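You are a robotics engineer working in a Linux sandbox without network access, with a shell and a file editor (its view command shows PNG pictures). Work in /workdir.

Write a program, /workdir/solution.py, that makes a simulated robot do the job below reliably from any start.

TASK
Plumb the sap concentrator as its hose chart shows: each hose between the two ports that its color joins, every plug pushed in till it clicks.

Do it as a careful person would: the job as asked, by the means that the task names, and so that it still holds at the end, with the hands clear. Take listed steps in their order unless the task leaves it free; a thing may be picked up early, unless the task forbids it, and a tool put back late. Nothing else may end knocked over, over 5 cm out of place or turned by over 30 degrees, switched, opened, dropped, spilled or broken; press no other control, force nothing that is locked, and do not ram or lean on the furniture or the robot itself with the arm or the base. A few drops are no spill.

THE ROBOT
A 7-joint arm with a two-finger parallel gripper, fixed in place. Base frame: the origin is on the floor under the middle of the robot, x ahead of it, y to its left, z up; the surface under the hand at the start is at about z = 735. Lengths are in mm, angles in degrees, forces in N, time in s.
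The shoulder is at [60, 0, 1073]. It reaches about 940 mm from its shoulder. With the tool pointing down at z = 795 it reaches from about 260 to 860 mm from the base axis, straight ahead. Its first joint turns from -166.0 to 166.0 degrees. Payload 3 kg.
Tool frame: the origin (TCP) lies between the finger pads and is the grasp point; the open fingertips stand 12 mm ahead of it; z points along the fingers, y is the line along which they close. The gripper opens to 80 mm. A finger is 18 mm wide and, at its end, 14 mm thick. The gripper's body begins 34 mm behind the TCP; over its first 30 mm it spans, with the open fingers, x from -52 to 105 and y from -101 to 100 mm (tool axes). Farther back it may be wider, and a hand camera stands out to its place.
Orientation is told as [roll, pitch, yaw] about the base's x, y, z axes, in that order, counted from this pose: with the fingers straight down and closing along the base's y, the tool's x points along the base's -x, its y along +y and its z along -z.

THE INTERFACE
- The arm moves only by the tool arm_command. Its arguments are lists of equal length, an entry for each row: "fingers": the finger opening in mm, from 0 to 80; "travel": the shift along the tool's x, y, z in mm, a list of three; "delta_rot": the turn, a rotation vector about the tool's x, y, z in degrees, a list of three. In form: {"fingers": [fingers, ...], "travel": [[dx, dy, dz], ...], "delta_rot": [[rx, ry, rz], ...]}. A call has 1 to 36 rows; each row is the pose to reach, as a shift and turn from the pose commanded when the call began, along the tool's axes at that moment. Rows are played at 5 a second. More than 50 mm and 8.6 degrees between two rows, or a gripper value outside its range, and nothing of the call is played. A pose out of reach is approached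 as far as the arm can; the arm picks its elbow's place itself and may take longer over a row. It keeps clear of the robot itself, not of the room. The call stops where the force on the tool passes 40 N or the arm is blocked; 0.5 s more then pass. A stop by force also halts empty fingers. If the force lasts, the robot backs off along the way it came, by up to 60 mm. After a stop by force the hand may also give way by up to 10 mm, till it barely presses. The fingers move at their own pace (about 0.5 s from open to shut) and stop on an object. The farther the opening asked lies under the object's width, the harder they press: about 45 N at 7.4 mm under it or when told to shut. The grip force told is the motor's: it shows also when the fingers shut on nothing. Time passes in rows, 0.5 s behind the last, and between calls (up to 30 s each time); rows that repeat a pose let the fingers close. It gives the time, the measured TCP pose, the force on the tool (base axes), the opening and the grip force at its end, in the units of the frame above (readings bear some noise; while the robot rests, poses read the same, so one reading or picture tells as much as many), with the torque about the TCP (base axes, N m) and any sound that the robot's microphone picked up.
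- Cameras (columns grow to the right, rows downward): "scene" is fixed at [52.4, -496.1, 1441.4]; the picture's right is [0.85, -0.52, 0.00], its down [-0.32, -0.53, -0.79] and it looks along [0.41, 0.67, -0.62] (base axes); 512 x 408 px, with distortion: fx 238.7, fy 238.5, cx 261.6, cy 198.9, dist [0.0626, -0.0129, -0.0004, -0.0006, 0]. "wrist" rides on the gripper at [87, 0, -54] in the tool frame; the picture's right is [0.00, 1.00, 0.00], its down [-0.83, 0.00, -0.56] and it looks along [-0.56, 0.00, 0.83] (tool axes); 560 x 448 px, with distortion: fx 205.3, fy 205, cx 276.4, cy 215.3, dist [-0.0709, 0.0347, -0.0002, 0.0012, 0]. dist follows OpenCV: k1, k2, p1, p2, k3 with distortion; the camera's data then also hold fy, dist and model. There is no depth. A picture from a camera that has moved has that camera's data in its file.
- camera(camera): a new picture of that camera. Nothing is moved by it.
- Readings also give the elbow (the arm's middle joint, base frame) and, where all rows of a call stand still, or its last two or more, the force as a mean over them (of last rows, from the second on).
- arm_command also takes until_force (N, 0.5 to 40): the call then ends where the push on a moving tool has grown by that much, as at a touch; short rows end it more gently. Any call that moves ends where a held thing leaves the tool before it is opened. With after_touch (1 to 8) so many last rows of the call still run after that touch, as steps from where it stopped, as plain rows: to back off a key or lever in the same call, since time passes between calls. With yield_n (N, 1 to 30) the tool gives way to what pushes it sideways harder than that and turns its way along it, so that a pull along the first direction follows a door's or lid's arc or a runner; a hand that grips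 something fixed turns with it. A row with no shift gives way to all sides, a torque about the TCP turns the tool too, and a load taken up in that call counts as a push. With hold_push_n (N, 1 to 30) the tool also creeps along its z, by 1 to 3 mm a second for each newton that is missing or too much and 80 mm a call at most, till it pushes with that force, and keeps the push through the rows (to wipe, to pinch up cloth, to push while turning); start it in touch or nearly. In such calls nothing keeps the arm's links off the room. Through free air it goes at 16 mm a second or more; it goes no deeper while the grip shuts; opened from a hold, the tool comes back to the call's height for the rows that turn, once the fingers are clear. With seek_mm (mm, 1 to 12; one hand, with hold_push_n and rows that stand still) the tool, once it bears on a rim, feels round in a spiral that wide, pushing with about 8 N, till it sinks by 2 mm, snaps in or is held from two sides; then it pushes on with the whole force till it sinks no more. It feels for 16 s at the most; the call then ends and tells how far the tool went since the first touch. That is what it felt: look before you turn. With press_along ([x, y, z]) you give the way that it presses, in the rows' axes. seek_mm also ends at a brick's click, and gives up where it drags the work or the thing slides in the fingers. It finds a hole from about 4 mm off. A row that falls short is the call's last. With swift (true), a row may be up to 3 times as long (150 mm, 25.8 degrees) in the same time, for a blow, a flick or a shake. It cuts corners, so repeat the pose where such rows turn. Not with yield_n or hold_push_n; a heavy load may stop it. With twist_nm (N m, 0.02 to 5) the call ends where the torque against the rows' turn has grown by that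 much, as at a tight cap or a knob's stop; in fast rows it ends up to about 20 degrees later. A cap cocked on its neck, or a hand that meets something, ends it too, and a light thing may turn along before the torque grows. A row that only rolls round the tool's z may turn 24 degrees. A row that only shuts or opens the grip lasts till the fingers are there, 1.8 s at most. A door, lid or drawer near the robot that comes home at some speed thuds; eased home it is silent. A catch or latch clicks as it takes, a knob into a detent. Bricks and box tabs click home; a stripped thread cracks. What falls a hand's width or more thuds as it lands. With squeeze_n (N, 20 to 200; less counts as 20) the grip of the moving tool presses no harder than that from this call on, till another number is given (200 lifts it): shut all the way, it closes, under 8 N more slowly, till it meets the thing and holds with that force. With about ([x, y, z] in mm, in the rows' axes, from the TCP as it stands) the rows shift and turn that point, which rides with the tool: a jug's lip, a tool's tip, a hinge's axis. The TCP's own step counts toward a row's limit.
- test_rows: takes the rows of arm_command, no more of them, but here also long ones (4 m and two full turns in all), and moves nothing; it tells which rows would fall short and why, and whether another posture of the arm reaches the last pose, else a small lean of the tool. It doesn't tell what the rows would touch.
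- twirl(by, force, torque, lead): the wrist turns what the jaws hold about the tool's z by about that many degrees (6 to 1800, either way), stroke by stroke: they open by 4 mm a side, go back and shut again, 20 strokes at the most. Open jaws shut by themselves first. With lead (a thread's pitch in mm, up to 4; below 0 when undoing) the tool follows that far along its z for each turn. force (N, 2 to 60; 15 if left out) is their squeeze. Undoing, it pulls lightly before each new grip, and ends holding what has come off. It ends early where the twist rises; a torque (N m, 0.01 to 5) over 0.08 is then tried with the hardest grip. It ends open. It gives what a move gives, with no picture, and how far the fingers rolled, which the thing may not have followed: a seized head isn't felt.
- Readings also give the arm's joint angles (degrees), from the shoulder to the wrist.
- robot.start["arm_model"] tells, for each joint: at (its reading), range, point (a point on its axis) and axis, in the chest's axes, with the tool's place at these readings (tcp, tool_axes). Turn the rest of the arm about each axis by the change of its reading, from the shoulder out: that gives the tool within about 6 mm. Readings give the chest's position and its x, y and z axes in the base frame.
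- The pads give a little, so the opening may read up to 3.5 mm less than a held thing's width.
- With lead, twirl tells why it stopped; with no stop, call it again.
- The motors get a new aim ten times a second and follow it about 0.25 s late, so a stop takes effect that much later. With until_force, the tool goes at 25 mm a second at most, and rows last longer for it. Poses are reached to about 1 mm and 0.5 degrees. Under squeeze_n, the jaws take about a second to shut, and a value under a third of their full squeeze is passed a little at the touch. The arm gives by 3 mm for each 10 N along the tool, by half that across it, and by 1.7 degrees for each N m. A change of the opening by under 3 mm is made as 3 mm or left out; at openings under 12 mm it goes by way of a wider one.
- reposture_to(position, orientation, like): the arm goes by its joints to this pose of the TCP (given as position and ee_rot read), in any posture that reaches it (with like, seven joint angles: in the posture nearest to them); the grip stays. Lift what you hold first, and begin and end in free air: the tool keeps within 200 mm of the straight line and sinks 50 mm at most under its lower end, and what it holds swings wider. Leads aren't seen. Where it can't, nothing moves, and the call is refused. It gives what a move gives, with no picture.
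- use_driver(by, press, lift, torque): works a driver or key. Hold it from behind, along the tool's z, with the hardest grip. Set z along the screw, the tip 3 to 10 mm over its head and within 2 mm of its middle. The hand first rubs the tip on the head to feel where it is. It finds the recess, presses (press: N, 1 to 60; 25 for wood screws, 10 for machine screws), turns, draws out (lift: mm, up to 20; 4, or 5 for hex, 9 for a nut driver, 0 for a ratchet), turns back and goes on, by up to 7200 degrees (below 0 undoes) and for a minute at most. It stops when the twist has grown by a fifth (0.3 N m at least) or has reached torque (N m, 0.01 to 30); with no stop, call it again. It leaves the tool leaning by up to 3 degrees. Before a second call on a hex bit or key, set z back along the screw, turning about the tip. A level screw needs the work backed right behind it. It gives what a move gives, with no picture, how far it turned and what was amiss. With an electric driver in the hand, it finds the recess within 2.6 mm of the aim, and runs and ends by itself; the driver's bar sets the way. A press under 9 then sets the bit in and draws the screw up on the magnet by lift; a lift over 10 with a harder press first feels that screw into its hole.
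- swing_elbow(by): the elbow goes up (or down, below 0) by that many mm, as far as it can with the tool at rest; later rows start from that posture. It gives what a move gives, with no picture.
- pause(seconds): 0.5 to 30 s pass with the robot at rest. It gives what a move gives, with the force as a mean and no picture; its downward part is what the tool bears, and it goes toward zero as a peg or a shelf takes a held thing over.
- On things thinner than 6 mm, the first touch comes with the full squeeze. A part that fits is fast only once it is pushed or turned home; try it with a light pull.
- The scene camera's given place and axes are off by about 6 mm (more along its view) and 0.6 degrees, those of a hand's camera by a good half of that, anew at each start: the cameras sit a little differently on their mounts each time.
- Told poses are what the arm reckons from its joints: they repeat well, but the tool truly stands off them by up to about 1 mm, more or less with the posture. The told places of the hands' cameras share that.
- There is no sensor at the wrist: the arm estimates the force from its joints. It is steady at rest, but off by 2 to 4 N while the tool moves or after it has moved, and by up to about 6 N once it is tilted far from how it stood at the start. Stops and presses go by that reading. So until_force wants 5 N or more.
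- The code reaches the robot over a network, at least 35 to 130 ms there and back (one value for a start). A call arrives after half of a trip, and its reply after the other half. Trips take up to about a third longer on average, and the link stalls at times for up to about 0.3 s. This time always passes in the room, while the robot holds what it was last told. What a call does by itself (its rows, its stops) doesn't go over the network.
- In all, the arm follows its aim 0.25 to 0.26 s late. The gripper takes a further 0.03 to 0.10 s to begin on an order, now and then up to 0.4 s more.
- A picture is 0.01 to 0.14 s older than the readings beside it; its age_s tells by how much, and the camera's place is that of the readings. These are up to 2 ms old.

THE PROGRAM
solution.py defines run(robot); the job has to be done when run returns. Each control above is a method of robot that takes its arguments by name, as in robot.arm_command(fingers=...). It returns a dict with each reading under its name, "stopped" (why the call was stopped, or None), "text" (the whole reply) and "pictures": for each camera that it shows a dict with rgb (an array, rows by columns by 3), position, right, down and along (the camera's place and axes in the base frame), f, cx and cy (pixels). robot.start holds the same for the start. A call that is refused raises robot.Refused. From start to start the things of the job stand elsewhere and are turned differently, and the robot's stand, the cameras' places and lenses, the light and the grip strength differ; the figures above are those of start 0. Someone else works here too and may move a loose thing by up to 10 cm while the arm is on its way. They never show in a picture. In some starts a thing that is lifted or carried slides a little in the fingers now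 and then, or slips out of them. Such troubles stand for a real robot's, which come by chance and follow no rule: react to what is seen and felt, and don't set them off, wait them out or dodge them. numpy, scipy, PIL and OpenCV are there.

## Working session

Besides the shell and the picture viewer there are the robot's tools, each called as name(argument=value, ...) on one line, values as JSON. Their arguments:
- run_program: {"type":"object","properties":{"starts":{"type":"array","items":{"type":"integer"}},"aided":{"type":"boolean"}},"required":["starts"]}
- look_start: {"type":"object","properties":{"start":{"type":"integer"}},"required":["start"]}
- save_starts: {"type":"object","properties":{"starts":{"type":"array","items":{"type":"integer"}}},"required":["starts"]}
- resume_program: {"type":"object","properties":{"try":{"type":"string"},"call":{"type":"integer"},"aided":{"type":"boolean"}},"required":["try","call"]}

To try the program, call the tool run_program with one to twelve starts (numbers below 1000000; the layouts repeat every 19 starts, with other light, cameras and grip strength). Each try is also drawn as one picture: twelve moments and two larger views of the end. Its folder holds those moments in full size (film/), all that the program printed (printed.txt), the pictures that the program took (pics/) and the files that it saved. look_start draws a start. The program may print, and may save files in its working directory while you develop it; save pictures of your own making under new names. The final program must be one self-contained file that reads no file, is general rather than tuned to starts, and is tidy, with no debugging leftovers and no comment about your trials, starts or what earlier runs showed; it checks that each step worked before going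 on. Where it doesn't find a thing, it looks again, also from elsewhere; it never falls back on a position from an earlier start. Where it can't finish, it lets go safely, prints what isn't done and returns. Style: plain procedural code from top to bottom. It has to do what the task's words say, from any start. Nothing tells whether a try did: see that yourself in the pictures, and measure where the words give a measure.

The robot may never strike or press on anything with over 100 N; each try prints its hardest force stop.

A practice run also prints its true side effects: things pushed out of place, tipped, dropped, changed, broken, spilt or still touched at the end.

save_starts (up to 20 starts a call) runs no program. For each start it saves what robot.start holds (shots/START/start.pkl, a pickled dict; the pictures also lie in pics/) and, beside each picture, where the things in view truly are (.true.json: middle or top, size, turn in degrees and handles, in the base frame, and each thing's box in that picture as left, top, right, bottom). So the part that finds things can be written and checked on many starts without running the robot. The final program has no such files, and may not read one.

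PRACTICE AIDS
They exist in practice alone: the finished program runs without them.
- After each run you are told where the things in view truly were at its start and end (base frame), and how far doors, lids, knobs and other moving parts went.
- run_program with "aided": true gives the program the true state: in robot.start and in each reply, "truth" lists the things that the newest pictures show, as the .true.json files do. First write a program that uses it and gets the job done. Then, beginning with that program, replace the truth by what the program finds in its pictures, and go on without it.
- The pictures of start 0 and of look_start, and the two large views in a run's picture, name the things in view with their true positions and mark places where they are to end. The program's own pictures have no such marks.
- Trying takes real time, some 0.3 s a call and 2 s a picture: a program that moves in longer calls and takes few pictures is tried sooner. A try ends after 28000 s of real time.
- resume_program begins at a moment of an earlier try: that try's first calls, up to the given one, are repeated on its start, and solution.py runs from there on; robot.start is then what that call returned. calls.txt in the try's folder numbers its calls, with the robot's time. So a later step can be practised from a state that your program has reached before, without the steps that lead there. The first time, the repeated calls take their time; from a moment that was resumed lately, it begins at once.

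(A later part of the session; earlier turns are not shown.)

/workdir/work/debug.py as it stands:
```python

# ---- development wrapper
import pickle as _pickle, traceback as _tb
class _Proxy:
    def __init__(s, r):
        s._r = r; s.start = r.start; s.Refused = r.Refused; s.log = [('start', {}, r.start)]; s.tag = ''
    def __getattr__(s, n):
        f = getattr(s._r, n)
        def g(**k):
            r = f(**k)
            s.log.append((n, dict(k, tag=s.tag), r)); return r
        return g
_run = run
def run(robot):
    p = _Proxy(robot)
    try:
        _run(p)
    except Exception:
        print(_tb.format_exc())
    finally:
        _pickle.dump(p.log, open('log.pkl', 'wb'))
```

```bash
cd /workdir; wc -l work/src/*.py; cat work/mk.sh
```

```text
   55 work/src/00_head.py
  108 work/src/10_motion.py
   56 work/src/20_camera.py
  111 work/src/30_panel.py
  157 work/src/40_plugs.py
   73 work/src/50_survey.py
  230 work/src/60_hand.py
  214 work/src/70_loose.py
  149 work/src/80_job.py
 1153 total
#!/bin/bash
cd /workdir; cat work/src/*.py work/dev.py "$@" work/debug.py > solution.py; python3 -c "import ast;ast.parse(open('solution.py').read())"
```

```bash
cd /workdir/work/src; cat 00_head.py 10_motion.py 20_camera.py
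```

```text
"""Plumb the sap concentrator as its hose chart shows.

Lengths are in mm, angles in degrees, forces in N. In the panel's frame u runs along the
row of ports as the chart is read, and v leads away from the robot, toward the chart.
"""
from itertools import product
from types import SimpleNamespace

import cv2
import numpy as np
from scipy.ndimage import gaussian_filter1d
from scipy.optimize import least_squares
from scipy.spatial.transform import Rotation

UP = np.array([0.0, 0.0, 1.0])
TOOL_DOWN = np.diag([-1.0, 1.0, -1.0])

TABLE_Z = 735.0
PANEL_HEIGHT = 26.0
PORT_U = np.array([-263, -201, -147, -85, -31, 31, 85, 139, 201, 263], float)
RING_RADII = (4.8, 10.0)
LABEL_V = -55.0
CHART_ROW = (460.0, 210.0)
CHART_LEAN = 15.0
COLOURS = ("white", "yellow", "green", "blue", "red")
REST_SIZE = (624.0, 36.0)
SLOT_U = np.array([-292, -220, -164, -92, -36, 36, 92, 164, 220, 292], float)

# A plug's frame has its origin at the foot of the body, z up the body and y along the hose barb.
# Each part is a cylinder: start, end, radius and how its ends look.
PLUG_BODY = (np.array([0.0, 0.0, 0.0]), np.array([0.0, 0.0, 30.0]), 8.5, "flat")
PLUG_BARB = (np.array([0.0, 9.0, 12.0]), np.array([0.0, 25.0, 12.0]), 4.0, "hidden")
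HOSE_END = (np.array([0.0, 25.0, 12.0]), np.array([0.0, 41.0, 12.0]), 3.6, "hidden")
PLUG_PIN = (np.array([0.0, 0.0, 0.0]), np.array([0.0, 0.0, -16.3]), 3.7, "round")
PIN_LENGTH = 20.0

# How the tool stands to an upright plug: camera opposite the barb, fingers on the flats beside it.
HOLD = np.array([[0.0, -1.0, 0.0], [-1.0, 0.0, 0.0], [0.0, 0.0, -1.0]])
GRIP_HEIGHT = 21.0
TRAVEL_HEIGHT = 85.0
OPENING = 31.0
WRIST_LIMIT = 158.0
# Hoses leave their ports slanting toward the slots already emptied, off the plugs still to be taken.
BARB_BEARING = 128.0
# The line along the panel's top where a loose plug is easiest to take.
LANDING_V = -22.0

# Poses from which the work area is looked over: u, v, height above the panel, yaw and pitch.
LOOKOUTS = ((0, 65, 240, 0, 25), (310, 80, 160, 0, 12), (140, 40, 100, -40, 0),
            (0, 70, 100, 0, 0), (-140, 40, 100, 40, 0), (-310, 80, 160, 0, 12))
CHART_VIEWS = ((0, 20, 420, 0, -20), (0, 60, 400, 0, -25), (-90, 20, 420, -12, -20), (90, 20, 420, 12, -20))
# Upright faces that a plug can be righted against: u, v and the bearing into the face.
WALLS = ([(u, -68, 90) for u in range(-270, 271, 30)]
         + [(side * 369, v, 90 + side * 90) for side in (-1, 1) for v in range(-10, 171, 30)])

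# ---------------------------------------------------------------- moving

def unit(vector):
    return vector / max(np.linalg.norm(vector), 1e-9)


def heading(degrees):
    return np.array([np.cos(np.radians(degrees)), np.sin(np.radians(degrees)), 0.0])


def bearing(vector):
    return np.degrees(np.arctan2(vector[1], vector[0]))


def wrap(degrees):
    return (degrees + 180.0) % 360.0 - 180.0


def turn(vector):
    return Rotation.from_rotvec(vector, degrees=True).as_matrix()


def turn_between(axes, other):
    return Rotation.from_matrix(axes.T @ other).as_rotvec(degrees=True)


def tool_axes(yaw, pitch=0.0, roll=0.0):
    return Rotation.from_euler("xyz", [roll, pitch, yaw], degrees=True).as_matrix() @ TOOL_DOWN


def wrist_angle(place, axes):
    """About how far the arm's last joint stands from the middle of its range at a pose."""
    return wrap(bearing(place) - bearing(-axes[:, 0]) + 45)


def yaw_change(pose, other):
    return wrap(bearing(other[0]) - bearing(pose[0])) + wrist_angle(*pose) - wrist_angle(*other)


def take_reading(job, reply):
    job.reply = reply
    job.clicked = job.clicked or "snap" in str(reply.get("heard"))
    job.at = np.array(reply["position"], float)
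    job.axes = tool_axes(*reply["ee_rot"][::-1])


def reset_aim(job):
    job.aim, job.aim_axes = job.at.copy(), job.axes.copy()


def follow(job, poses, **options):
    """Play a list of poses (place, axes) as rows. Returns False if the arm was stopped or fell short."""
    for first in range(0, len(poses), 36):
        rows = poses[first:first + 36]
        try:
            take_reading(job, job.robot.arm_command(
                fingers=[job.fingers] * len(rows),
                travel=[(job.aim_axes.T @ (place - job.aim)).tolist() for place, _ in rows],
                delta_rot=[turn_between(job.aim_axes, axes).tolist() for _, axes in rows], **options))
        except job.robot.Refused:
            job.note("REFUSED", True)
            return False
        if job.reply["stopped"] or "out of reach" in job.reply["text"]:
            reset_aim(job)
            return False
        job.aim, job.aim_axes = rows[-1]
    return True


def straight(job, to, axes, step):
    shift, spin = to - job.aim, turn_between(job.aim_axes, axes)
    count = int(max(1, np.ceil(np.linalg.norm(shift) / step), np.ceil(np.linalg.norm(spin) / 7.5)))
    return [(job.aim + shift * part, job.aim_axes @ turn(spin * part)) for part in np.arange(1, count + 1) / count]


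def move(job, to=None, axes=None, fingers=None, step=40.0, within=2.0, **options):
    """Go straight to a pose and trim what the reading is off by. Returns False if that failed."""
    to = job.aim if to is None else np.asarray(to, float)
    axes = job.aim_axes if axes is None else axes
    job.fingers = job.fingers if fingers is None else float(fingers)
    for _ in range(3):
        if not follow(job, straight(job, to, axes, step) + [(to, axes)], **options):
            return False
        twist = np.linalg.norm(turn_between(job.axes, axes))
        if np.linalg.norm(job.at - to) <= within and twist <= max(within / 3, 0.4):
            break
        reset_aim(job)
    return True


def stand(job, rows, fingers=None, **options):
    """Rows that stay in place: to work the fingers, or to push by force."""
    job.fingers = job.fingers if fingers is None else float(fingers)
    follow(job, [(job.aim, job.aim_axes)] * rows, **options)
    if "hold_push_n" in options:
        reset_aim(job)


def repose(job, u, v, level, yaw, pitch):
    """Go to a pose over the panel with the elbow up, whatever posture the arm has drifted into."""
    to, yaw = on_panel(job.panel, u, v, level), job.panel.yaw + 90 + yaw
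    like = [bearing(to), 10, 0, 120, 0, 50 + pitch, wrap(bearing(to) - yaw)]
    try:
        take_reading(job, job.robot.reposture_to(position=to.tolist(), orientation=[0, pitch, wrap(yaw)], like=like))
        reset_aim(job)
    except job.robot.Refused:
        move(job, to, tool_axes(yaw, pitch))

# ---------------------------------------------------------------- cameras

def view_of(picture, mount=np.zeros(6), gains=np.ones(3)):
    """A picture with its camera's pose, corrected for the mount's shift and turn and for the colour cast."""
    told = np.array([picture["right"], picture["down"], picture["along"]], float)
    rgb = np.rint(np.minimum(picture["rgb"] * gains, 255)).astype(np.uint8)
    return SimpleNamespace(
        picture=picture, rgb=rgb, layers={}, place=np.array(picture["position"]) + mount[:3] @ told,
        axes=turn(mount[3:]) @ told, dist=np.array(picture["dist"], float),
        focal=np.array([picture["f"], picture["fy"]]), middle=np.array([picture["cx"], picture["cy"]]))


def look(job):
    return view_of(job.robot.camera(camera="wrist")["pictures"]["wrist"], job.mount, job.gains)


def project(view, points):
    local = (np.asarray(points, float) - view.place) @ view.axes.T
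    depth = np.maximum(local[..., 2], 1e-3)
    x, y = local[..., 0] / depth, local[..., 1] / depth
    k1, k2, p1, p2, k3 = view.dist
    r2 = np.minimum(x * x + y * y, 4.0)
    gain = 1 + r2 * (k1 + r2 * (k2 + r2 * k3))
    flat = np.stack([x * gain + 2 * p1 * x * y + p2 * (r2 + 2 * x * x),
                     y * gain + 2 * p2 * x * y + p1 * (r2 + 2 * y * y)], -1)
    return np.where((r2 < 4.0)[..., None], flat * view.focal + view.middle, -1e4)


def in_sight(view, points):
    """Whether points fall into the part of the hand camera's picture that the hand leaves free."""
    pixels = project(view, points)
    return ((pixels > 3) & (pixels < [view.rgb.shape[1] - 4, 0.62 * len(view.rgb)])).all(-1)


def plane_grid(origin, across, along, half_across, half_along, step):
    """Points on a plane: columns follow `across`, rows follow `along`."""
    columns = np.arange(-round(half_across / step), round(half_across / step) + 1) * step
    rows = np.arange(-round(half_along / step), round(half_along / step) + 1) * step
    return origin + columns[None, :, None] * across + rows[:, None, None] * along


def sample(view, grid, image=None):
    pixels = project(view, grid).astype(np.float32)
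    return cv2.remap(view.rgb if image is None else image, pixels[..., 0], pixels[..., 1], cv2.INTER_LINEAR)


def colour_masks(rgb):
    hue, sat, val = np.moveaxis(cv2.cvtColor(rgb, cv2.COLOR_RGB2HSV).astype(int), -1, 0)
    hue, lit = 2 * hue, val > 50
    return {"red": lit & (sat > 130) & ((hue < 10) | (hue > 340)),
            "yellow": lit & (sat > 130) & (hue > 38) & (hue < 65),
            "green": lit & (sat > 100) & (hue > 95) & (hue < 160),
            "blue": lit & (sat > 120) & (hue > 200) & (hue < 240),
            "panel": (sat > 30) & (val < 170) & (hue > 100) & (hue < 190)}
```

```bash
cd /workdir/work/src; cat 30_panel.py 40_plugs.py 50_survey.py
```

```text
# ---------------------------------------------------------------- the port panel

def guess_panel(views, ruled_out):
    """Roughly where the port row is: a green strip within reach, with coloured hoses behind it."""
    step = 5.0
    grid = plane_grid((TABLE_Z + 20) * UP, heading(0), heading(90), 1000, 1000, step)
    size, mid = len(grid), len(grid) // 2
    within_reach = (grid[..., 1] > 250) & (np.abs(grid[..., 0]) < 400) & (np.hypot(np.abs(grid[..., 0]) + PORT_U[-1], grid[..., 1]) < 800)
    maps = {}
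    for view in views:
        for name, mask in colour_masks(sample(view, grid)).items():
            maps[name] = np.maximum(maps.get(name, 0), mask.astype(np.float32))
    best = (-1.0, None, None)
    for yaw in range(-180, 180, 4):
        matrix = cv2.getRotationMatrix2D((mid, mid), yaw, 1)
        turned = {name: cv2.warpAffine(mask, matrix, (size, size)) for name, mask in maps.items()}
        score = 2 * np.roll(cv2.blur(turned["panel"], (116, 12)), 4, 0)
        for name, u in (("yellow", -128), ("green", 0), ("blue", 128), ("red", 256)):
            share = np.roll(cv2.blur(turned[name], (20, 24)), (-24, -round(u / step)), (0, 1))
            score += np.minimum(share / 0.1, 1) * (share < 0.6)
        places = grid[within_reach] @ turn(yaw * UP).T + (PANEL_HEIGHT - 20) * UP
        score = score[within_reach]
        for panel in ruled_out:
            score *= np.linalg.norm(places - panel.middle, axis=1) + 4 * abs(wrap(yaw - panel.yaw)) > 100
        if score.max() > best[0]:
            best = (score.max(), places[score.argmax()], float(yaw))
    return panel_at(*best[1:])


def panel_at(middle, yaw):
    u, v = heading(yaw), heading(yaw + 90)
    return SimpleNamespace(middle=middle, yaw=yaw, u=u, v=v, ports=middle + PORT_U[:, None] * u)


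def on_panel(panel, u, v, height):
    return panel.middle + u * panel.u + v * panel.v + height * UP


def ring_match(view, grid, step):
    """How much each place of a level grid looks like a port's ring, with the places."""
    half = round(13 / step)
    radius = np.hypot(*np.mgrid[-half:half + 1, -half:half + 1]) * step
    ring = ((radius > RING_RADII[0]) & (radius < RING_RADII[1])).astype(np.float32)
    grey = sample(view, grid, view.rgb.mean(2).astype(np.float32))
    match = cv2.matchTemplate(grey, cv2.GaussianBlur(ring, (0, 0), max(0.8, 0.7 / step)), cv2.TM_CCOEFF_NORMED)
    return np.nan_to_num(match), grid[half:-half, half:-half]


def find_port_row(view, guess):
    """The row of ten rings near a guess, or None."""
    step = 1.5
    match, places = ring_match(view, plane_grid(guess.middle, guess.u, guess.v, 440, 180, step), step)
    match = cv2.GaussianBlur(cv2.dilate(np.clip(match, 0, 1) ** 2, np.ones((3, 3))), (0, 0), 1)
    best = (0.0, None, None)
    for scale in np.arange(0.96, 1.041, 0.01):
        for skew in np.arange(-20, 20.1, 0.5):
            shifts = np.rint(scale * PORT_U[:, None] * heading(skew)[1::-1] / step).astype(int)
            score = sum(np.roll(match, tuple(-shift), (0, 1)) for shift in shifts) / len(shifts)
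            if score.max() > best[0]:
                best = (score.max(), places[np.unravel_index(score.argmax(), score.shape)], guess.yaw + skew)
    return panel_at(*best[1:]) if best[0] > 0.3 else None


def peak_offset(before, peak, after):
    return (before - after) / (2 * min(before + after - 2 * peak, -1e-9))


def find_ring(view, near, reach):
    """The middle of the ring within `reach` of a place, or None."""
    step = 0.5
    match, places = ring_match(view, plane_grid(near, heading(0), heading(90), 13 + reach, 13 + reach, step), step)
    row, column = np.unravel_index(match.argmax(), match.shape)
    if match.max() < 0.85 or min(row, column) == 0 or max(row, column) == len(match) - 1:
        return None
    return places[row, column] + step * np.array([peak_offset(*match[row, column - 1:column + 2]),
                                                  peak_offset(*match[row - 1:row + 2, column]), 0])


def calibrate(job, pictures):
    """Fit the panel's pose and the hand camera's mount to the rings seen from several sides."""
    fit = np.r_[job.mount, job.panel.middle, job.panel.yaw]
    for reach in (12, 4):
        seen = []
        for picture in pictures:
            view = view_of(picture, fit[:6])
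            rings = {k: find_ring(view, port, reach) for k, port in enumerate(panel_at(fit[6:9], fit[9]).ports)}
            found = [k for k in rings if rings[k] is not None]
            if found:
                seen.append((picture, found, project(view, [rings[k] for k in found])))
        if len(seen) < 3:
            return False

        def misfit(x):
            ports = panel_at(x[6:9], x[9]).ports
            errors = [(project(view_of(picture, x[:6]), ports[found]) - pixels).ravel() for picture, found, pixels in seen]
            return np.concatenate(errors + [x[:3] / 10, x[3:6], [(x[8] - TABLE_Z - PANEL_HEIGHT) / 1.5]])

        result = least_squares(misfit, fit, loss="soft_l1", f_scale=0.4)
        fit = result.x
    job.mount, job.panel = fit[:6], panel_at(fit[6:9], fit[9])
    return len(result.fun) > 40 and np.median(np.abs(result.fun)) < 0.5


def white_balance(views, panel):
    """The gain for each colour channel that makes the panel's label strip white."""
    strip = plane_grid(on_panel(panel, 0, LABEL_V, 0), panel.u, panel.v, PORT_U[-1], 9, 2.0)
    pixels = np.vstack([sample(view, strip)[in_sight(view, strip)] for view in views]).astype(float)
    pixels = pixels[pixels.max(1) < 245]
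    white = np.median(pixels[pixels.sum(1) >= np.percentile(pixels.sum(1), 70)], 0)
    return np.clip(white.max() / white, 1.0, 1.5)


# ---------------------------------------------------------------- seeing plugs

def ramp(value, low, high):
    return np.clip((value - low) / (high - low), 0, 1)


def shades(rgb):
    """Blueness, redness and brightness as logarithms, which shadows change little."""
    red, green, blue = np.moveaxis(np.log(cv2.GaussianBlur(rgb.astype(np.float32), (0, 0), 0.6) + 4), -1, 0)
    return blue - (red + green) / 2, red - green, (red + green + blue) / 3


def tint(rgb, colour):
    """How surely each pixel has a colour, from 0 to 1."""
    blue, red, light = shades(rgb)
    tests = {"red": [ramp(red + 0.55 * blue, 0.1, 0.45), ramp(red, 0.2, 0.6)],
             "yellow": [ramp(-blue - 1.5 * red, 0.15, 0.6), ramp(red, -0.2, 0.0)],
             "green": [ramp(-red - 0.8 * blue, 0.18, 0.5), ramp(-red, 0.05, 0.3)],
             "blue": [ramp(blue, 0.03, 0.35), ramp(-red, 0.0, 0.15)],
             "white": [ramp(-np.abs(blue + 0.05), -0.4, -0.2), ramp(-np.abs(red), -0.2, -0.1), ramp(light, 3.6, 4.2)],
             "brass": [ramp(-blue, 0.45, 1.0), ramp(-blue - 1.5 * red, 0.1, 0.4), ramp(red, -0.1, 0.05)]}
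    return np.min(tests[colour] + [ramp(light, 2.4, 3.0)], 0).astype(np.float32)


def evidence(view, colour):
    """Layers for fitting a part: its colour, then what has to change across its outline."""
    if colour not in view.layers:
        own = tint(view.rgb, colour)
        blue, red, light = shades(view.rgb)
        view.layers[colour] = np.dstack([own, blue / 0.25, red / 0.2, light / 0.9] if colour == "white" else [own, own])
    return view.layers[colour]


def outline(eye, start, end, radius, ends):
    """Points on the silhouettes of cylinders, in pairs that face each other.

    Each comes with its outward normal, which is as long as the piece of outline that the point stands for.
    """
    length = np.linalg.norm(end[0] - start[0])
    axis, sight, count = (end - start) / length, (start + end) / 2 - eye, int(length / 4)
    sight /= np.linalg.norm(sight, axis=-1, keepdims=True)
    broadside = np.cross(axis, sight) + 1e-9
    side = broadside / np.linalg.norm(broadside, axis=-1, keepdims=True)
    onward = np.cross(sight, side)
    points = [start + (end - start) * (k + 0.5) / count + sign * radius * side for k in range(count) for sign in (1, -1)]
    normals = [broadside * length / count, -broadside * length / count] * count
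    squash = 1.0 if ends == "round" else np.abs((axis * sight).sum(-1, keepdims=True))
    for cap, sign in {"flat": ((start, -1), (end, 1)), "round": ((end, 1),), "hidden": ()}[ends]:
        for angle in (15, 165, 45, 135, 75, 105):
            across, out, _ = heading(sign * angle)
            points.append(cap + radius * (across * side + out * squash * onward))
            normals.append(radius * np.pi / 6 * (across * squash * side + out * onward))
    return np.stack(points, 1), np.stack(normals, 1)


def part_score(view, layers, feet, axes, part, margin):
    """How well a part of a plug shows in a view, for many poses at once."""
    start, end = feet + axes @ part[0], feet + axes @ part[1]
    points, normals = outline(view.place, start, end, *part[2:])
    weights = np.linalg.norm(normals, axis=-1)
    inner, outer = (sample(view, points + sign * margin * normals / weights[..., None], layers) for sign in (-1, 1))
    change = inner[..., 1:] - outer[..., 1:]
    edge = change[..., 0] if change.shape[-1] == 1 else np.tanh(1.5 * np.linalg.norm(change, axis=-1))
    core = sample(view, points / 2 + (start + end)[:, None] / 4, layers)[..., 0]
    support = inner[..., 0] * edge * (0.4 + 0.6 * core) * weights / weights.sum(1, keepdims=True)
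    return 0.3 * support.sum(1) + 1.4 * np.minimum(support[:, ::2], support[:, 1::2]).sum(1)


def scorer(views, *parts):
    """A function that rates poses of a plug by how well some of its parts, each with a colour and a weight, fit the views."""
    def score(feet, axes, margin):
        return sum(weight * part_score(view, evidence(view, colour), feet, axes, part, margin)
                   for view in views for part, colour, weight in parts) / len(views)
    return score


def body_scorer(views, colour):
    return scorer(views, (PLUG_BODY, colour, 1.0))


def body_and_pin_scorer(views, colour):
    return scorer(views, (PLUG_BODY, colour, 0.6), (PLUG_PIN, "brass", 0.4))


def refine_plug(score, foot, axes, shift, spin, rounds=12, count=200):
    """Climb to the best pose nearby, where shifts and turns of about these sizes are to be expected."""
    random = np.random.default_rng(0)
    mean, spread = np.zeros(6), np.eye(6)

    def poses(tries):
        turned = turn(tries[:, 3:] * spin) @ axes
        return foot + 12 * (axes[:, 2] - turned[:, :, 2]) + tries[:, :3] * shift, turned

    for margin in np.linspace(2.6, 1.2, rounds):
        tries = random.multivariate_normal(mean, spread, count)
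        scores = score(*poses(tries), margin) - 0.005 * (tries ** 2).sum(1)
        best = tries[np.argsort(-scores)[:count // 8]]
        spread = 0.3 * spread + 0.7 * (best - mean).T @ (best - mean) / len(best)
        mean = best.mean(0)
    feet, turned = poses(mean[None])
    return SimpleNamespace(foot=feet[0], axes=turned[0], score=float(score(feet, turned, 1.5)[0]))


def landmark_mask(view, colour):
    """What gives a loose plug away: its body, or the brass pin of a white one. The yellow hose is too long for a pin."""
    if colour != "white":
        return tint(view.rgb, colour)
    brass = tint(view.rgb, "brass")
    _, blobs, boxes, _ = cv2.connectedComponentsWithStats((brass > 0.4).astype(np.uint8))
    long = np.hypot(boxes[:, 2], boxes[:, 3]) > 45 * view.focal[0] / (view.place[2] - TABLE_Z - PANEL_HEIGHT)
    return brass * ~cv2.dilate((long[blobs] & (blobs > 0)).astype(np.uint8), np.ones((5, 5))).astype(bool)


def likely_places(views, colour, grid, taken, apart, count):
    """The places of a grid where the views agree best on such a landmark, away from the plugs at `taken`."""
    votes = []
    for view in views:
        blur = (2.7 if colour == "white" else 4.7) * view.focal[0] / (view.place[2] - TABLE_Z)
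        vote = sample(view, grid, cv2.GaussianBlur(landmark_mask(view, colour), (0, 0), blur))
        votes.append(np.where(in_sight(view, grid), vote, np.nan).ravel())
    seen = np.isfinite(votes).sum(0)
    votes = np.nan_to_num(np.sort(votes, 0))
    agreement = (seen > 1) * (votes[0] + votes[1] + 2 * votes.sum(0) / np.maximum(seen, 1)) / 4
    places, chosen = grid.reshape(-1, 3), []
    for foot in taken:
        agreement[np.linalg.norm(places - foot - 15 * UP, axis=1) < 20] = 0
    while len(chosen) < count and agreement.max() > 0.1:
        chosen.append(places[agreement.argmax()])
        agreement[np.linalg.norm(places - chosen[-1], axis=1) < apart] = 0
    return chosen


def find_barb(views, colour, plug):
    """Turn a fitted plug about its own axis till its barb and the end of its hose fit too. Returns how well they do."""
    choices = plug.axes @ turn(np.outer(np.arange(0, 360, 3), UP))
    scores = scorer(views, (PLUG_BARB, colour, 0.65), (HOSE_END, colour, 0.35))(np.tile(plug.foot, (len(choices), 1)), choices, 1.5)
    scores = gaussian_filter1d(scores, 1.5, mode="wrap")
    plug.axes = choices[scores.argmax()]
    return scores.max()


def search_plug(views, colour, grid, taken):
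    """The best pose of a plug anywhere on a grid of places, however it lies, or None."""
    score = body_and_pin_scorer(views, colour)
    anchor = np.array([0.0, 0.0, -10.0 if colour == "white" else 15.0])
    turns = Rotation.random(500, random_state=0).as_matrix()
    starts, rough = [], []
    for place in likely_places(views, colour, grid, taken, 5, 50):
        scores = score(place - turns @ anchor, turns, 3.0)
        starts += [(scores[k], place - turns[k] @ anchor, turns[k]) for k in np.argsort(-scores)[:2]]
    for _, foot, axes in sorted(starts, key=lambda start: -start[0])[:16]:
        plug = refine_plug(score, foot, axes, (3, 3, 3), (12, 12, 12), rounds=6)
        rough += [plug, refine_plug(score, plug.foot + plug.axes @ PLUG_BODY[1], plug.axes * [-1, 1, -1], (2, 2, 2), (6, 6, 6), rounds=3)]
    found = [refine_plug(score, plug.foot, plug.axes, (2, 2, 2), (8, 8, 8)) for plug in sorted(rough, key=lambda plug: -plug.score)[:6]]
    return max(found, key=lambda plug: plug.score + 0.25 * find_barb(views, colour, plug), default=None)


# ---------------------------------------------------------------- the chart and the hose rest

def read_chart(view, panel):
    """The two ports of each colour, from the dots on the chart's dark band, or None."""
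    step = 2.0
    upward = np.cos(np.radians(CHART_LEAN)) * UP + np.sin(np.radians(CHART_LEAN)) * panel.v
    grid = plane_grid(on_panel(panel, 0, *CHART_ROW), panel.u, upward, 340, 60, step)
    light = sample(view, grid, shades(view.rgb)[2])
    bright = ramp(light - np.percentile(light, 85), -0.7, -0.15)
    dots = np.array([sample(view, grid, tint(view.rgb, colour)) * (bright if colour == "white" else 1)
                     for colour in COLOURS] + [bright], np.float32)
    dots = np.array([cv2.GaussianBlur(layer, (0, 0), 1.5) for layer in dots])
    beside = (np.roll(dots[-1], 11, 1) + np.roll(dots[-1], -11, 1)) / 2
    best = (-np.inf, None)
    for scale in np.arange(0.84, 1.04, 0.01):
        shifts = np.rint(scale * PORT_U / step).astype(int)
        row = np.array([np.roll(dots[:-1] - beside, -shift, 2) for shift in shifts])
        score = np.sort(row, 0)[-2:].sum((0, 1)) + row.max(1).sum(0)
        if score.max() > best[0]:
            best = (score.max(), row[(..., *np.unravel_index(score.argmax(), score.shape))])
    wiring = {colour: np.flatnonzero(best[1].argmax(1) == k).tolist() for k, colour in enumerate(COLOURS)}
    return wiring if all(len(ports) == 2 for ports in wiring.values()) and best[1].max(1).min() > 0 else None


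def find_rest(views, panel):
    """The wooden bar that holds the plugs, or None."""
    step = 2.0
    length, width = np.rint(np.array(REST_SIZE) / step).astype(int)
    bar = np.pad(np.ones((width + 2, length), np.float32), 10)
    bar = bar / bar.sum() - (1 - bar) / (1 - bar).sum()
    middle = on_panel(panel, 0, 70, -PANEL_HEIGHT / 2)
    grid = plane_grid(middle, panel.u, panel.v, 500, 240, step)
    seen = np.array([in_sight(view, grid) for view in views])
    redness = np.array([sample(view, grid, shades(view.rgb)[1]) for view in views])
    redness = np.where(redness > 0.55, 0.15, np.clip(redness, 0, 0.35))
    redness = ((redness * seen).sum(0) / np.maximum(seen.sum(0), 1)).astype(np.float32)
    centre = np.array(redness.shape[::-1]) // 2
    best = (0.0, None, None)
    for skew in np.arange(-30, 30.1, 0.5):
        turned = cv2.warpAffine(redness, cv2.getRotationMatrix2D(centre.tolist(), skew, 1), redness.shape[::-1])
        _, score, _, corner = cv2.minMaxLoc(cv2.matchTemplate(turned, bar, cv2.TM_CCORR))
        if score > best[0]:
            best = (score, step * (corner + (np.array(bar.shape[::-1]) - 1) / 2 - centre), panel.yaw + skew)
    score, offset, yaw = best
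    if score < 0.08:
        return None
    u, v = heading(yaw), heading(yaw + 90)
    middle = middle + offset[0] * u + offset[1] * v + PANEL_HEIGHT / 2 * UP
    return SimpleNamespace(middle=middle, yaw=yaw, u=u, v=v)


def plugs_in_rest(views, rest):
    """The plugs that stand in the rest's slots. Their pattern also tells best where the rest ends."""
    step, reach = 2.0, 60
    grid = plane_grid(rest.middle, rest.u, rest.v, SLOT_U[-1] + step * reach, 4, step)
    feet, line = grid.reshape(-1, 3), grid[len(grid) // 2]
    axes = np.tile(turn(rest.yaw * UP), (len(feet), 1, 1))
    weights = np.array([in_sight(view, feet + 15 * UP) / np.linalg.norm(feet - view.place, axis=1) ** 4 for view in views])
    scores = np.array([[body_scorer([view], colour)(feet, axes, 2.5) for view in views] for colour in COLOURS])
    scores = ((scores * weights).sum(1) / np.maximum(weights.sum(0), 1e-15)).reshape(len(COLOURS), *grid.shape[:2]).max(1)
    slots = np.rint((SLOT_U - SLOT_U[0]) / step).astype(int)
    shift = max(range(2 * reach + 1), key=lambda k: scores[:, slots + k].max(0).sum() - 0.002 * abs(k - reach))
    rest.middle = line[slots + shift].mean(0)
    scores = cv2.dilate(scores, np.ones((1, 5)))
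    return [SimpleNamespace(colour=COLOURS[scores[:, k].argmax()], foot=line[k], score=scores[:, k].max())
            for k in slots + shift if scores[:, k].max() > 0.3]


def empty_ports(views, panel):
    """The ports whose whole ring and open hole show in some view."""
    return [k for k, port in enumerate(panel.ports) if any(find_ring(view, port, 4) is not None for view in views)]
```

```bash
cd /workdir/work/src; cat 60_hand.py
```

```text
# ---------------------------------------------------------------- picking and plugging

def height(job, place):
    return place[2] - job.panel.middle[2]


def at_height(job, place, level):
    return np.r_[place[:2], job.panel.middle[2] + level]


def square_to_panel(job, yaw=0.0, pitch=0.0):
    return tool_axes(job.panel.yaw + 90 + yaw, pitch)


def in_panel_frame(job, places):
    offset = places - job.panel.middle
    return offset @ job.panel.u, offset @ job.panel.v


def port_at(job, place):
    distances = np.linalg.norm(job.panel.ports - place, axis=1)
    return int(distances.argmin()) if distances.min() < 10 else None


def holds_plug(job):
    return job.fingers == 0 and 12.5 < job.reply["width"] < 20


def guard(job):
    """A held plug is carried gently, in case its hose catches on something."""
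    return {"until_force": 18} if holds_plug(job) else {}


def rise(job):
    return height(job, job.at) > TRAVEL_HEIGHT - 8 or move(job, at_height(job, job.at, TRAVEL_HEIGHT), step=25, within=5, **guard(job))


def travel(job, to, axes, fingers=None):
    """Cross over everything on the table, the wrist turning the way that its joint allows. Returns False if that failed."""
    if not rise(job):
        return False
    swing = yaw_change((job.aim, job.aim_axes), (to, axes))
    halfway = (job.aim + to) / 2, tool_axes(bearing(-job.aim_axes[:, 0]) + swing / 2)
    if abs(swing) > 150 and not move(job, *halfway, fingers, within=10, **guard(job)):
        return False
    return move(job, to, axes, fingers, **guard(job))


def let_go(job):
    stand(job, 3, OPENING)
    reset_aim(job)
    move(job, job.at - 35 * job.axes[:, 2], step=20, within=8)


def put_down(job):
    """Lay a plug that found no hole on the panel, and open the fingers."""
    if holds_plug(job):
        u = np.clip(in_panel_frame(job, job.at)[0], PORT_U[0], PORT_U[-1])
        travel(job, on_panel(job.panel, u, LANDING_V, TRAVEL_HEIGHT), job.aim_axes)
        move(job, at_height(job, job.at, 15), step=10, until_force=7)
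    let_go(job)


def look_from_above(job, place):
    """A picture with the camera over a place, the hand staying short of the pipes behind."""
    back = min(75.0, 170 - in_panel_frame(job, place)[1])
    travel(job, at_height(job, place + back * job.panel.v, TRAVEL_HEIGHT + 10), square_to_panel(job), OPENING)
    return look(job)


def fit_in_hole(views, colour, plug):
    """The pose of a plug in or on a hole, seen from several sides. It counts as seated unless raised fits clearly better."""
    score = body_scorer(views, colour)
    seated = refine_plug(score, plug.foot, plug.axes, (2, 2, 0.3), (1, 1, 0), rounds=8)
    raised = max((refine_plug(score, plug.foot + lift * UP, plug.axes, (3, 3, 3), (4, 4, 0), rounds=8) for lift in (10, 17)),
                 key=lambda fit: fit.score)
    return raised if raised.foot[2] > plug.foot[2] + 7 and raised.score > seated.score + 0.05 else seated


def visible_share(view, colour, plug):
    """How much of a plug's top shows in its own colour."""
    top = plane_grid(plug.foot + plug.axes @ PLUG_BODY[1], heading(0), heading(90), 5, 5, 1.0)
    return (sample(view, top, tint(view.rgb, colour)) > 0.3).mean()


def approach_standing(job, colour, hole):
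    """Measure a plug that stands in a hole and hover over it. Returns its pose, or None if it isn't there."""
    above = look_from_above(job, hole)
    plug = refine_plug(body_scorer([above], colour), hole, np.eye(3), (5, 5, 0.3), (1.5, 1.5, 0))
    share = visible_share(above, colour, plug)
    job.note(f"above {plug.score:.2f} {share:.2f}", share < 0.9)
    if share < 0.2 or plug.score < 0.2 * share:
        return None
    find_barb([above], colour, plug)
    travel(job, at_height(job, plug.foot, TRAVEL_HEIGHT - 5), upright_grasp(plug))
    if share < 0.9:
        job.snagged = True
        return plug
    aslant = look(job)
    plug = fit_in_hole([above, aslant], colour, plug)
    return plug if body_scorer([aslant], colour)(plug.foot[None], plug.axes[None], 2.0)[0] > 0.15 else None


def upright_grasp(plug):
    """The tool's axes for taking an upright plug by the flats beside its barb."""
    axes = turn((bearing(plug.axes[:, 1]) - 90) * UP) @ HOLD
    return axes if abs(wrist_angle(plug.foot, axes)) < WRIST_LIMIT else turn(180 * UP) @ axes


def brush_off(job, top):
    """Sweep the shut fingers in just above a plug's top, so that no hose is left lying on it."""
    over, aside = top + 14.5 * UP, 30 * heading(job.panel.yaw + BARB_BEARING - 90)
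    move(job, over + aside, fingers=3, within=0.6, until_force=12)
    move(job, over, within=0.6, until_force=12)
    stand(job, 3, OPENING)


def grip(job, to, axes, aside=np.zeros(3)):
    """Slide the open fingers down to a pose, last of all in from aside, and shut them. Returns whether they hold a plug."""
    lead = min(35.0, np.linalg.norm(job.at - to))
    move(job, to + aside - lead * axes[:, 2], axes, OPENING, step=20, within=0.6, until_force=15)
    if not move(job, to + aside, axes, step=15, within=1.5, until_force=9) and np.linalg.norm(job.at - to - aside) > 4:
        return False
    if aside.any():
        move(job, job.aim - aside, until_force=9)
    stand(job, 4, 0)
    return holds_plug(job)


def draw_out(job):
    """Lift a held plug out of its hole, giving way sideways so that its pin doesn't bind."""
    drawn = move(job, job.at - 26 * job.axes[:, 2], step=9, within=12, yield_n=2)
    reset_aim(job)
    return drawn and holds_plug(job)


def pick(job, colour, hole):
    """Take a standing plug out of a hole. Returns how it sits in the fingers (tool frame), or None."""
    job.standing = [plug for plug in job.standing if np.linalg.norm(plug.foot - hole) > 1]
    plug = approach_standing(job, colour, hole)
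    if plug is None:
        job.note("not there", True)
        return None
    axes = upright_grasp(plug)
    job.note(f"pick {colour} s{plug.score:.2f} yaw {wrap(bearing(plug.axes[:, 1]) - 90 - job.panel.yaw):.0f} h{height(job, plug.foot):.0f}", height(job, plug.foot) > 2)
    if job.snagged:
        brush_off(job, plug.foot + plug.axes @ PLUG_BODY[1])
        job.snagged = False
    if grip(job, plug.foot + GRIP_HEIGHT * plug.axes[:, 2], axes):
        hold = SimpleNamespace(foot=(job.at[2] - plug.foot[2]) * UP, axes=axes.T @ turn((bearing(plug.axes[:, 1]) - 90) * UP))
        if draw_out(job):
            return hold
    job.note("pick failed", True)
    let_go(job)
    return None


def plug_in_hand(job, view, colour, hold):
    """How the held plug sits in the fingers now. One picture doesn't tell how deep: that stays as given."""
    score = body_and_pin_scorer([view], colour)
    return refine_plug(lambda feet, axes, margin: score(job.at + feet @ job.axes.T, job.axes @ axes, margin),
                       hold.foot, hold.axes, (4, 1.5, 0), (0.5, 2, 0))


def pin_depth(job, hold):
    """How far the held plug's pin reaches below the top of the panel and the rest."""
    return PIN_LENGTH - height(job, job.at + job.axes @ hold.foot)


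def find_hole(job, colour, hold, hole, axes):
    """Carry the held plug to a hole and feel its pin in. Returns whether it went in."""
    job.clicked = False
    if not travel(job, at_height(job, hole, TRAVEL_HEIGHT), axes):
        job.note("snag", True)
        return False
    for _ in range(4):
        if not holds_plug(job):
            break
        seen = plug_in_hand(job, look(job), colour, hold)
        job.note_held(colour, seen, hold.foot)
        touch = hole - axes @ (seen.foot - PIN_LENGTH * seen.axes[:, 2])
        move(job, touch + 20 * UP, axes, step=20, within=0.5)
        if move(job, touch + 3 * UP, step=10, within=0.5, until_force=7) and holds_plug(job):
            stand(job, 2, hold_push_n=10 if port_at(job, hole) is None else 30, seek_mm=4)
            if job.clicked or pin_depth(job, hold) > PIN_LENGTH + 8:
                return job.clicked
            if "it sank" in job.reply["text"] or pin_depth(job, hold) > 4:
                return True
        job.note("missed", True)
        hold = SimpleNamespace(foot=hold.foot - pin_depth(job, hold) * UP, axes=hold.axes)
        reset_aim(job)
        rise(job)
    job.note("lost", True)
    return False


def rock_in(job):
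    """Push on while circling the plug's top a little, which frees a pin that binds."""
    arm, poses = height(job, job.at) + 4, []
    for tilt in [2.0 * heading(angle) for angle in range(0, 1080, 45)] + [np.zeros(3)]:
        axes = job.axes @ turn(tilt)
        poses.append((job.at + arm * (job.axes[:, 2] - axes[:, 2]), axes))
    follow(job, poses, hold_push_n=30, yield_n=2)
    reset_aim(job)


def push_home(job):
    """Push a plug whose pin is in its port till it clicks. Returns whether it did."""
    for harder in (False, False, True):
        if job.clicked or not holds_plug(job):
            break
        if harder:
            follow(job, straight(job, job.aim - 18 * UP, job.aim_axes, 1.5))
        else:
            rock_in(job)
    return job.clicked


def plug_in(job, colour, hold, hole, axes):
    """Set the held plug into a slot, or push it home in a port, and let go. Returns False if its pin didn't get in."""
    if not find_hole(job, colour, hold, hole, axes):
        return False
    port = port_at(job, hole)
    if port is not None and push_home(job):
        job.connected.add(port)
    job.note(f"port {port} {job.clicked} d{pin_depth(job, hold):.1f}", not job.clicked and port is not None)
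    let_go(job)
    return True
```

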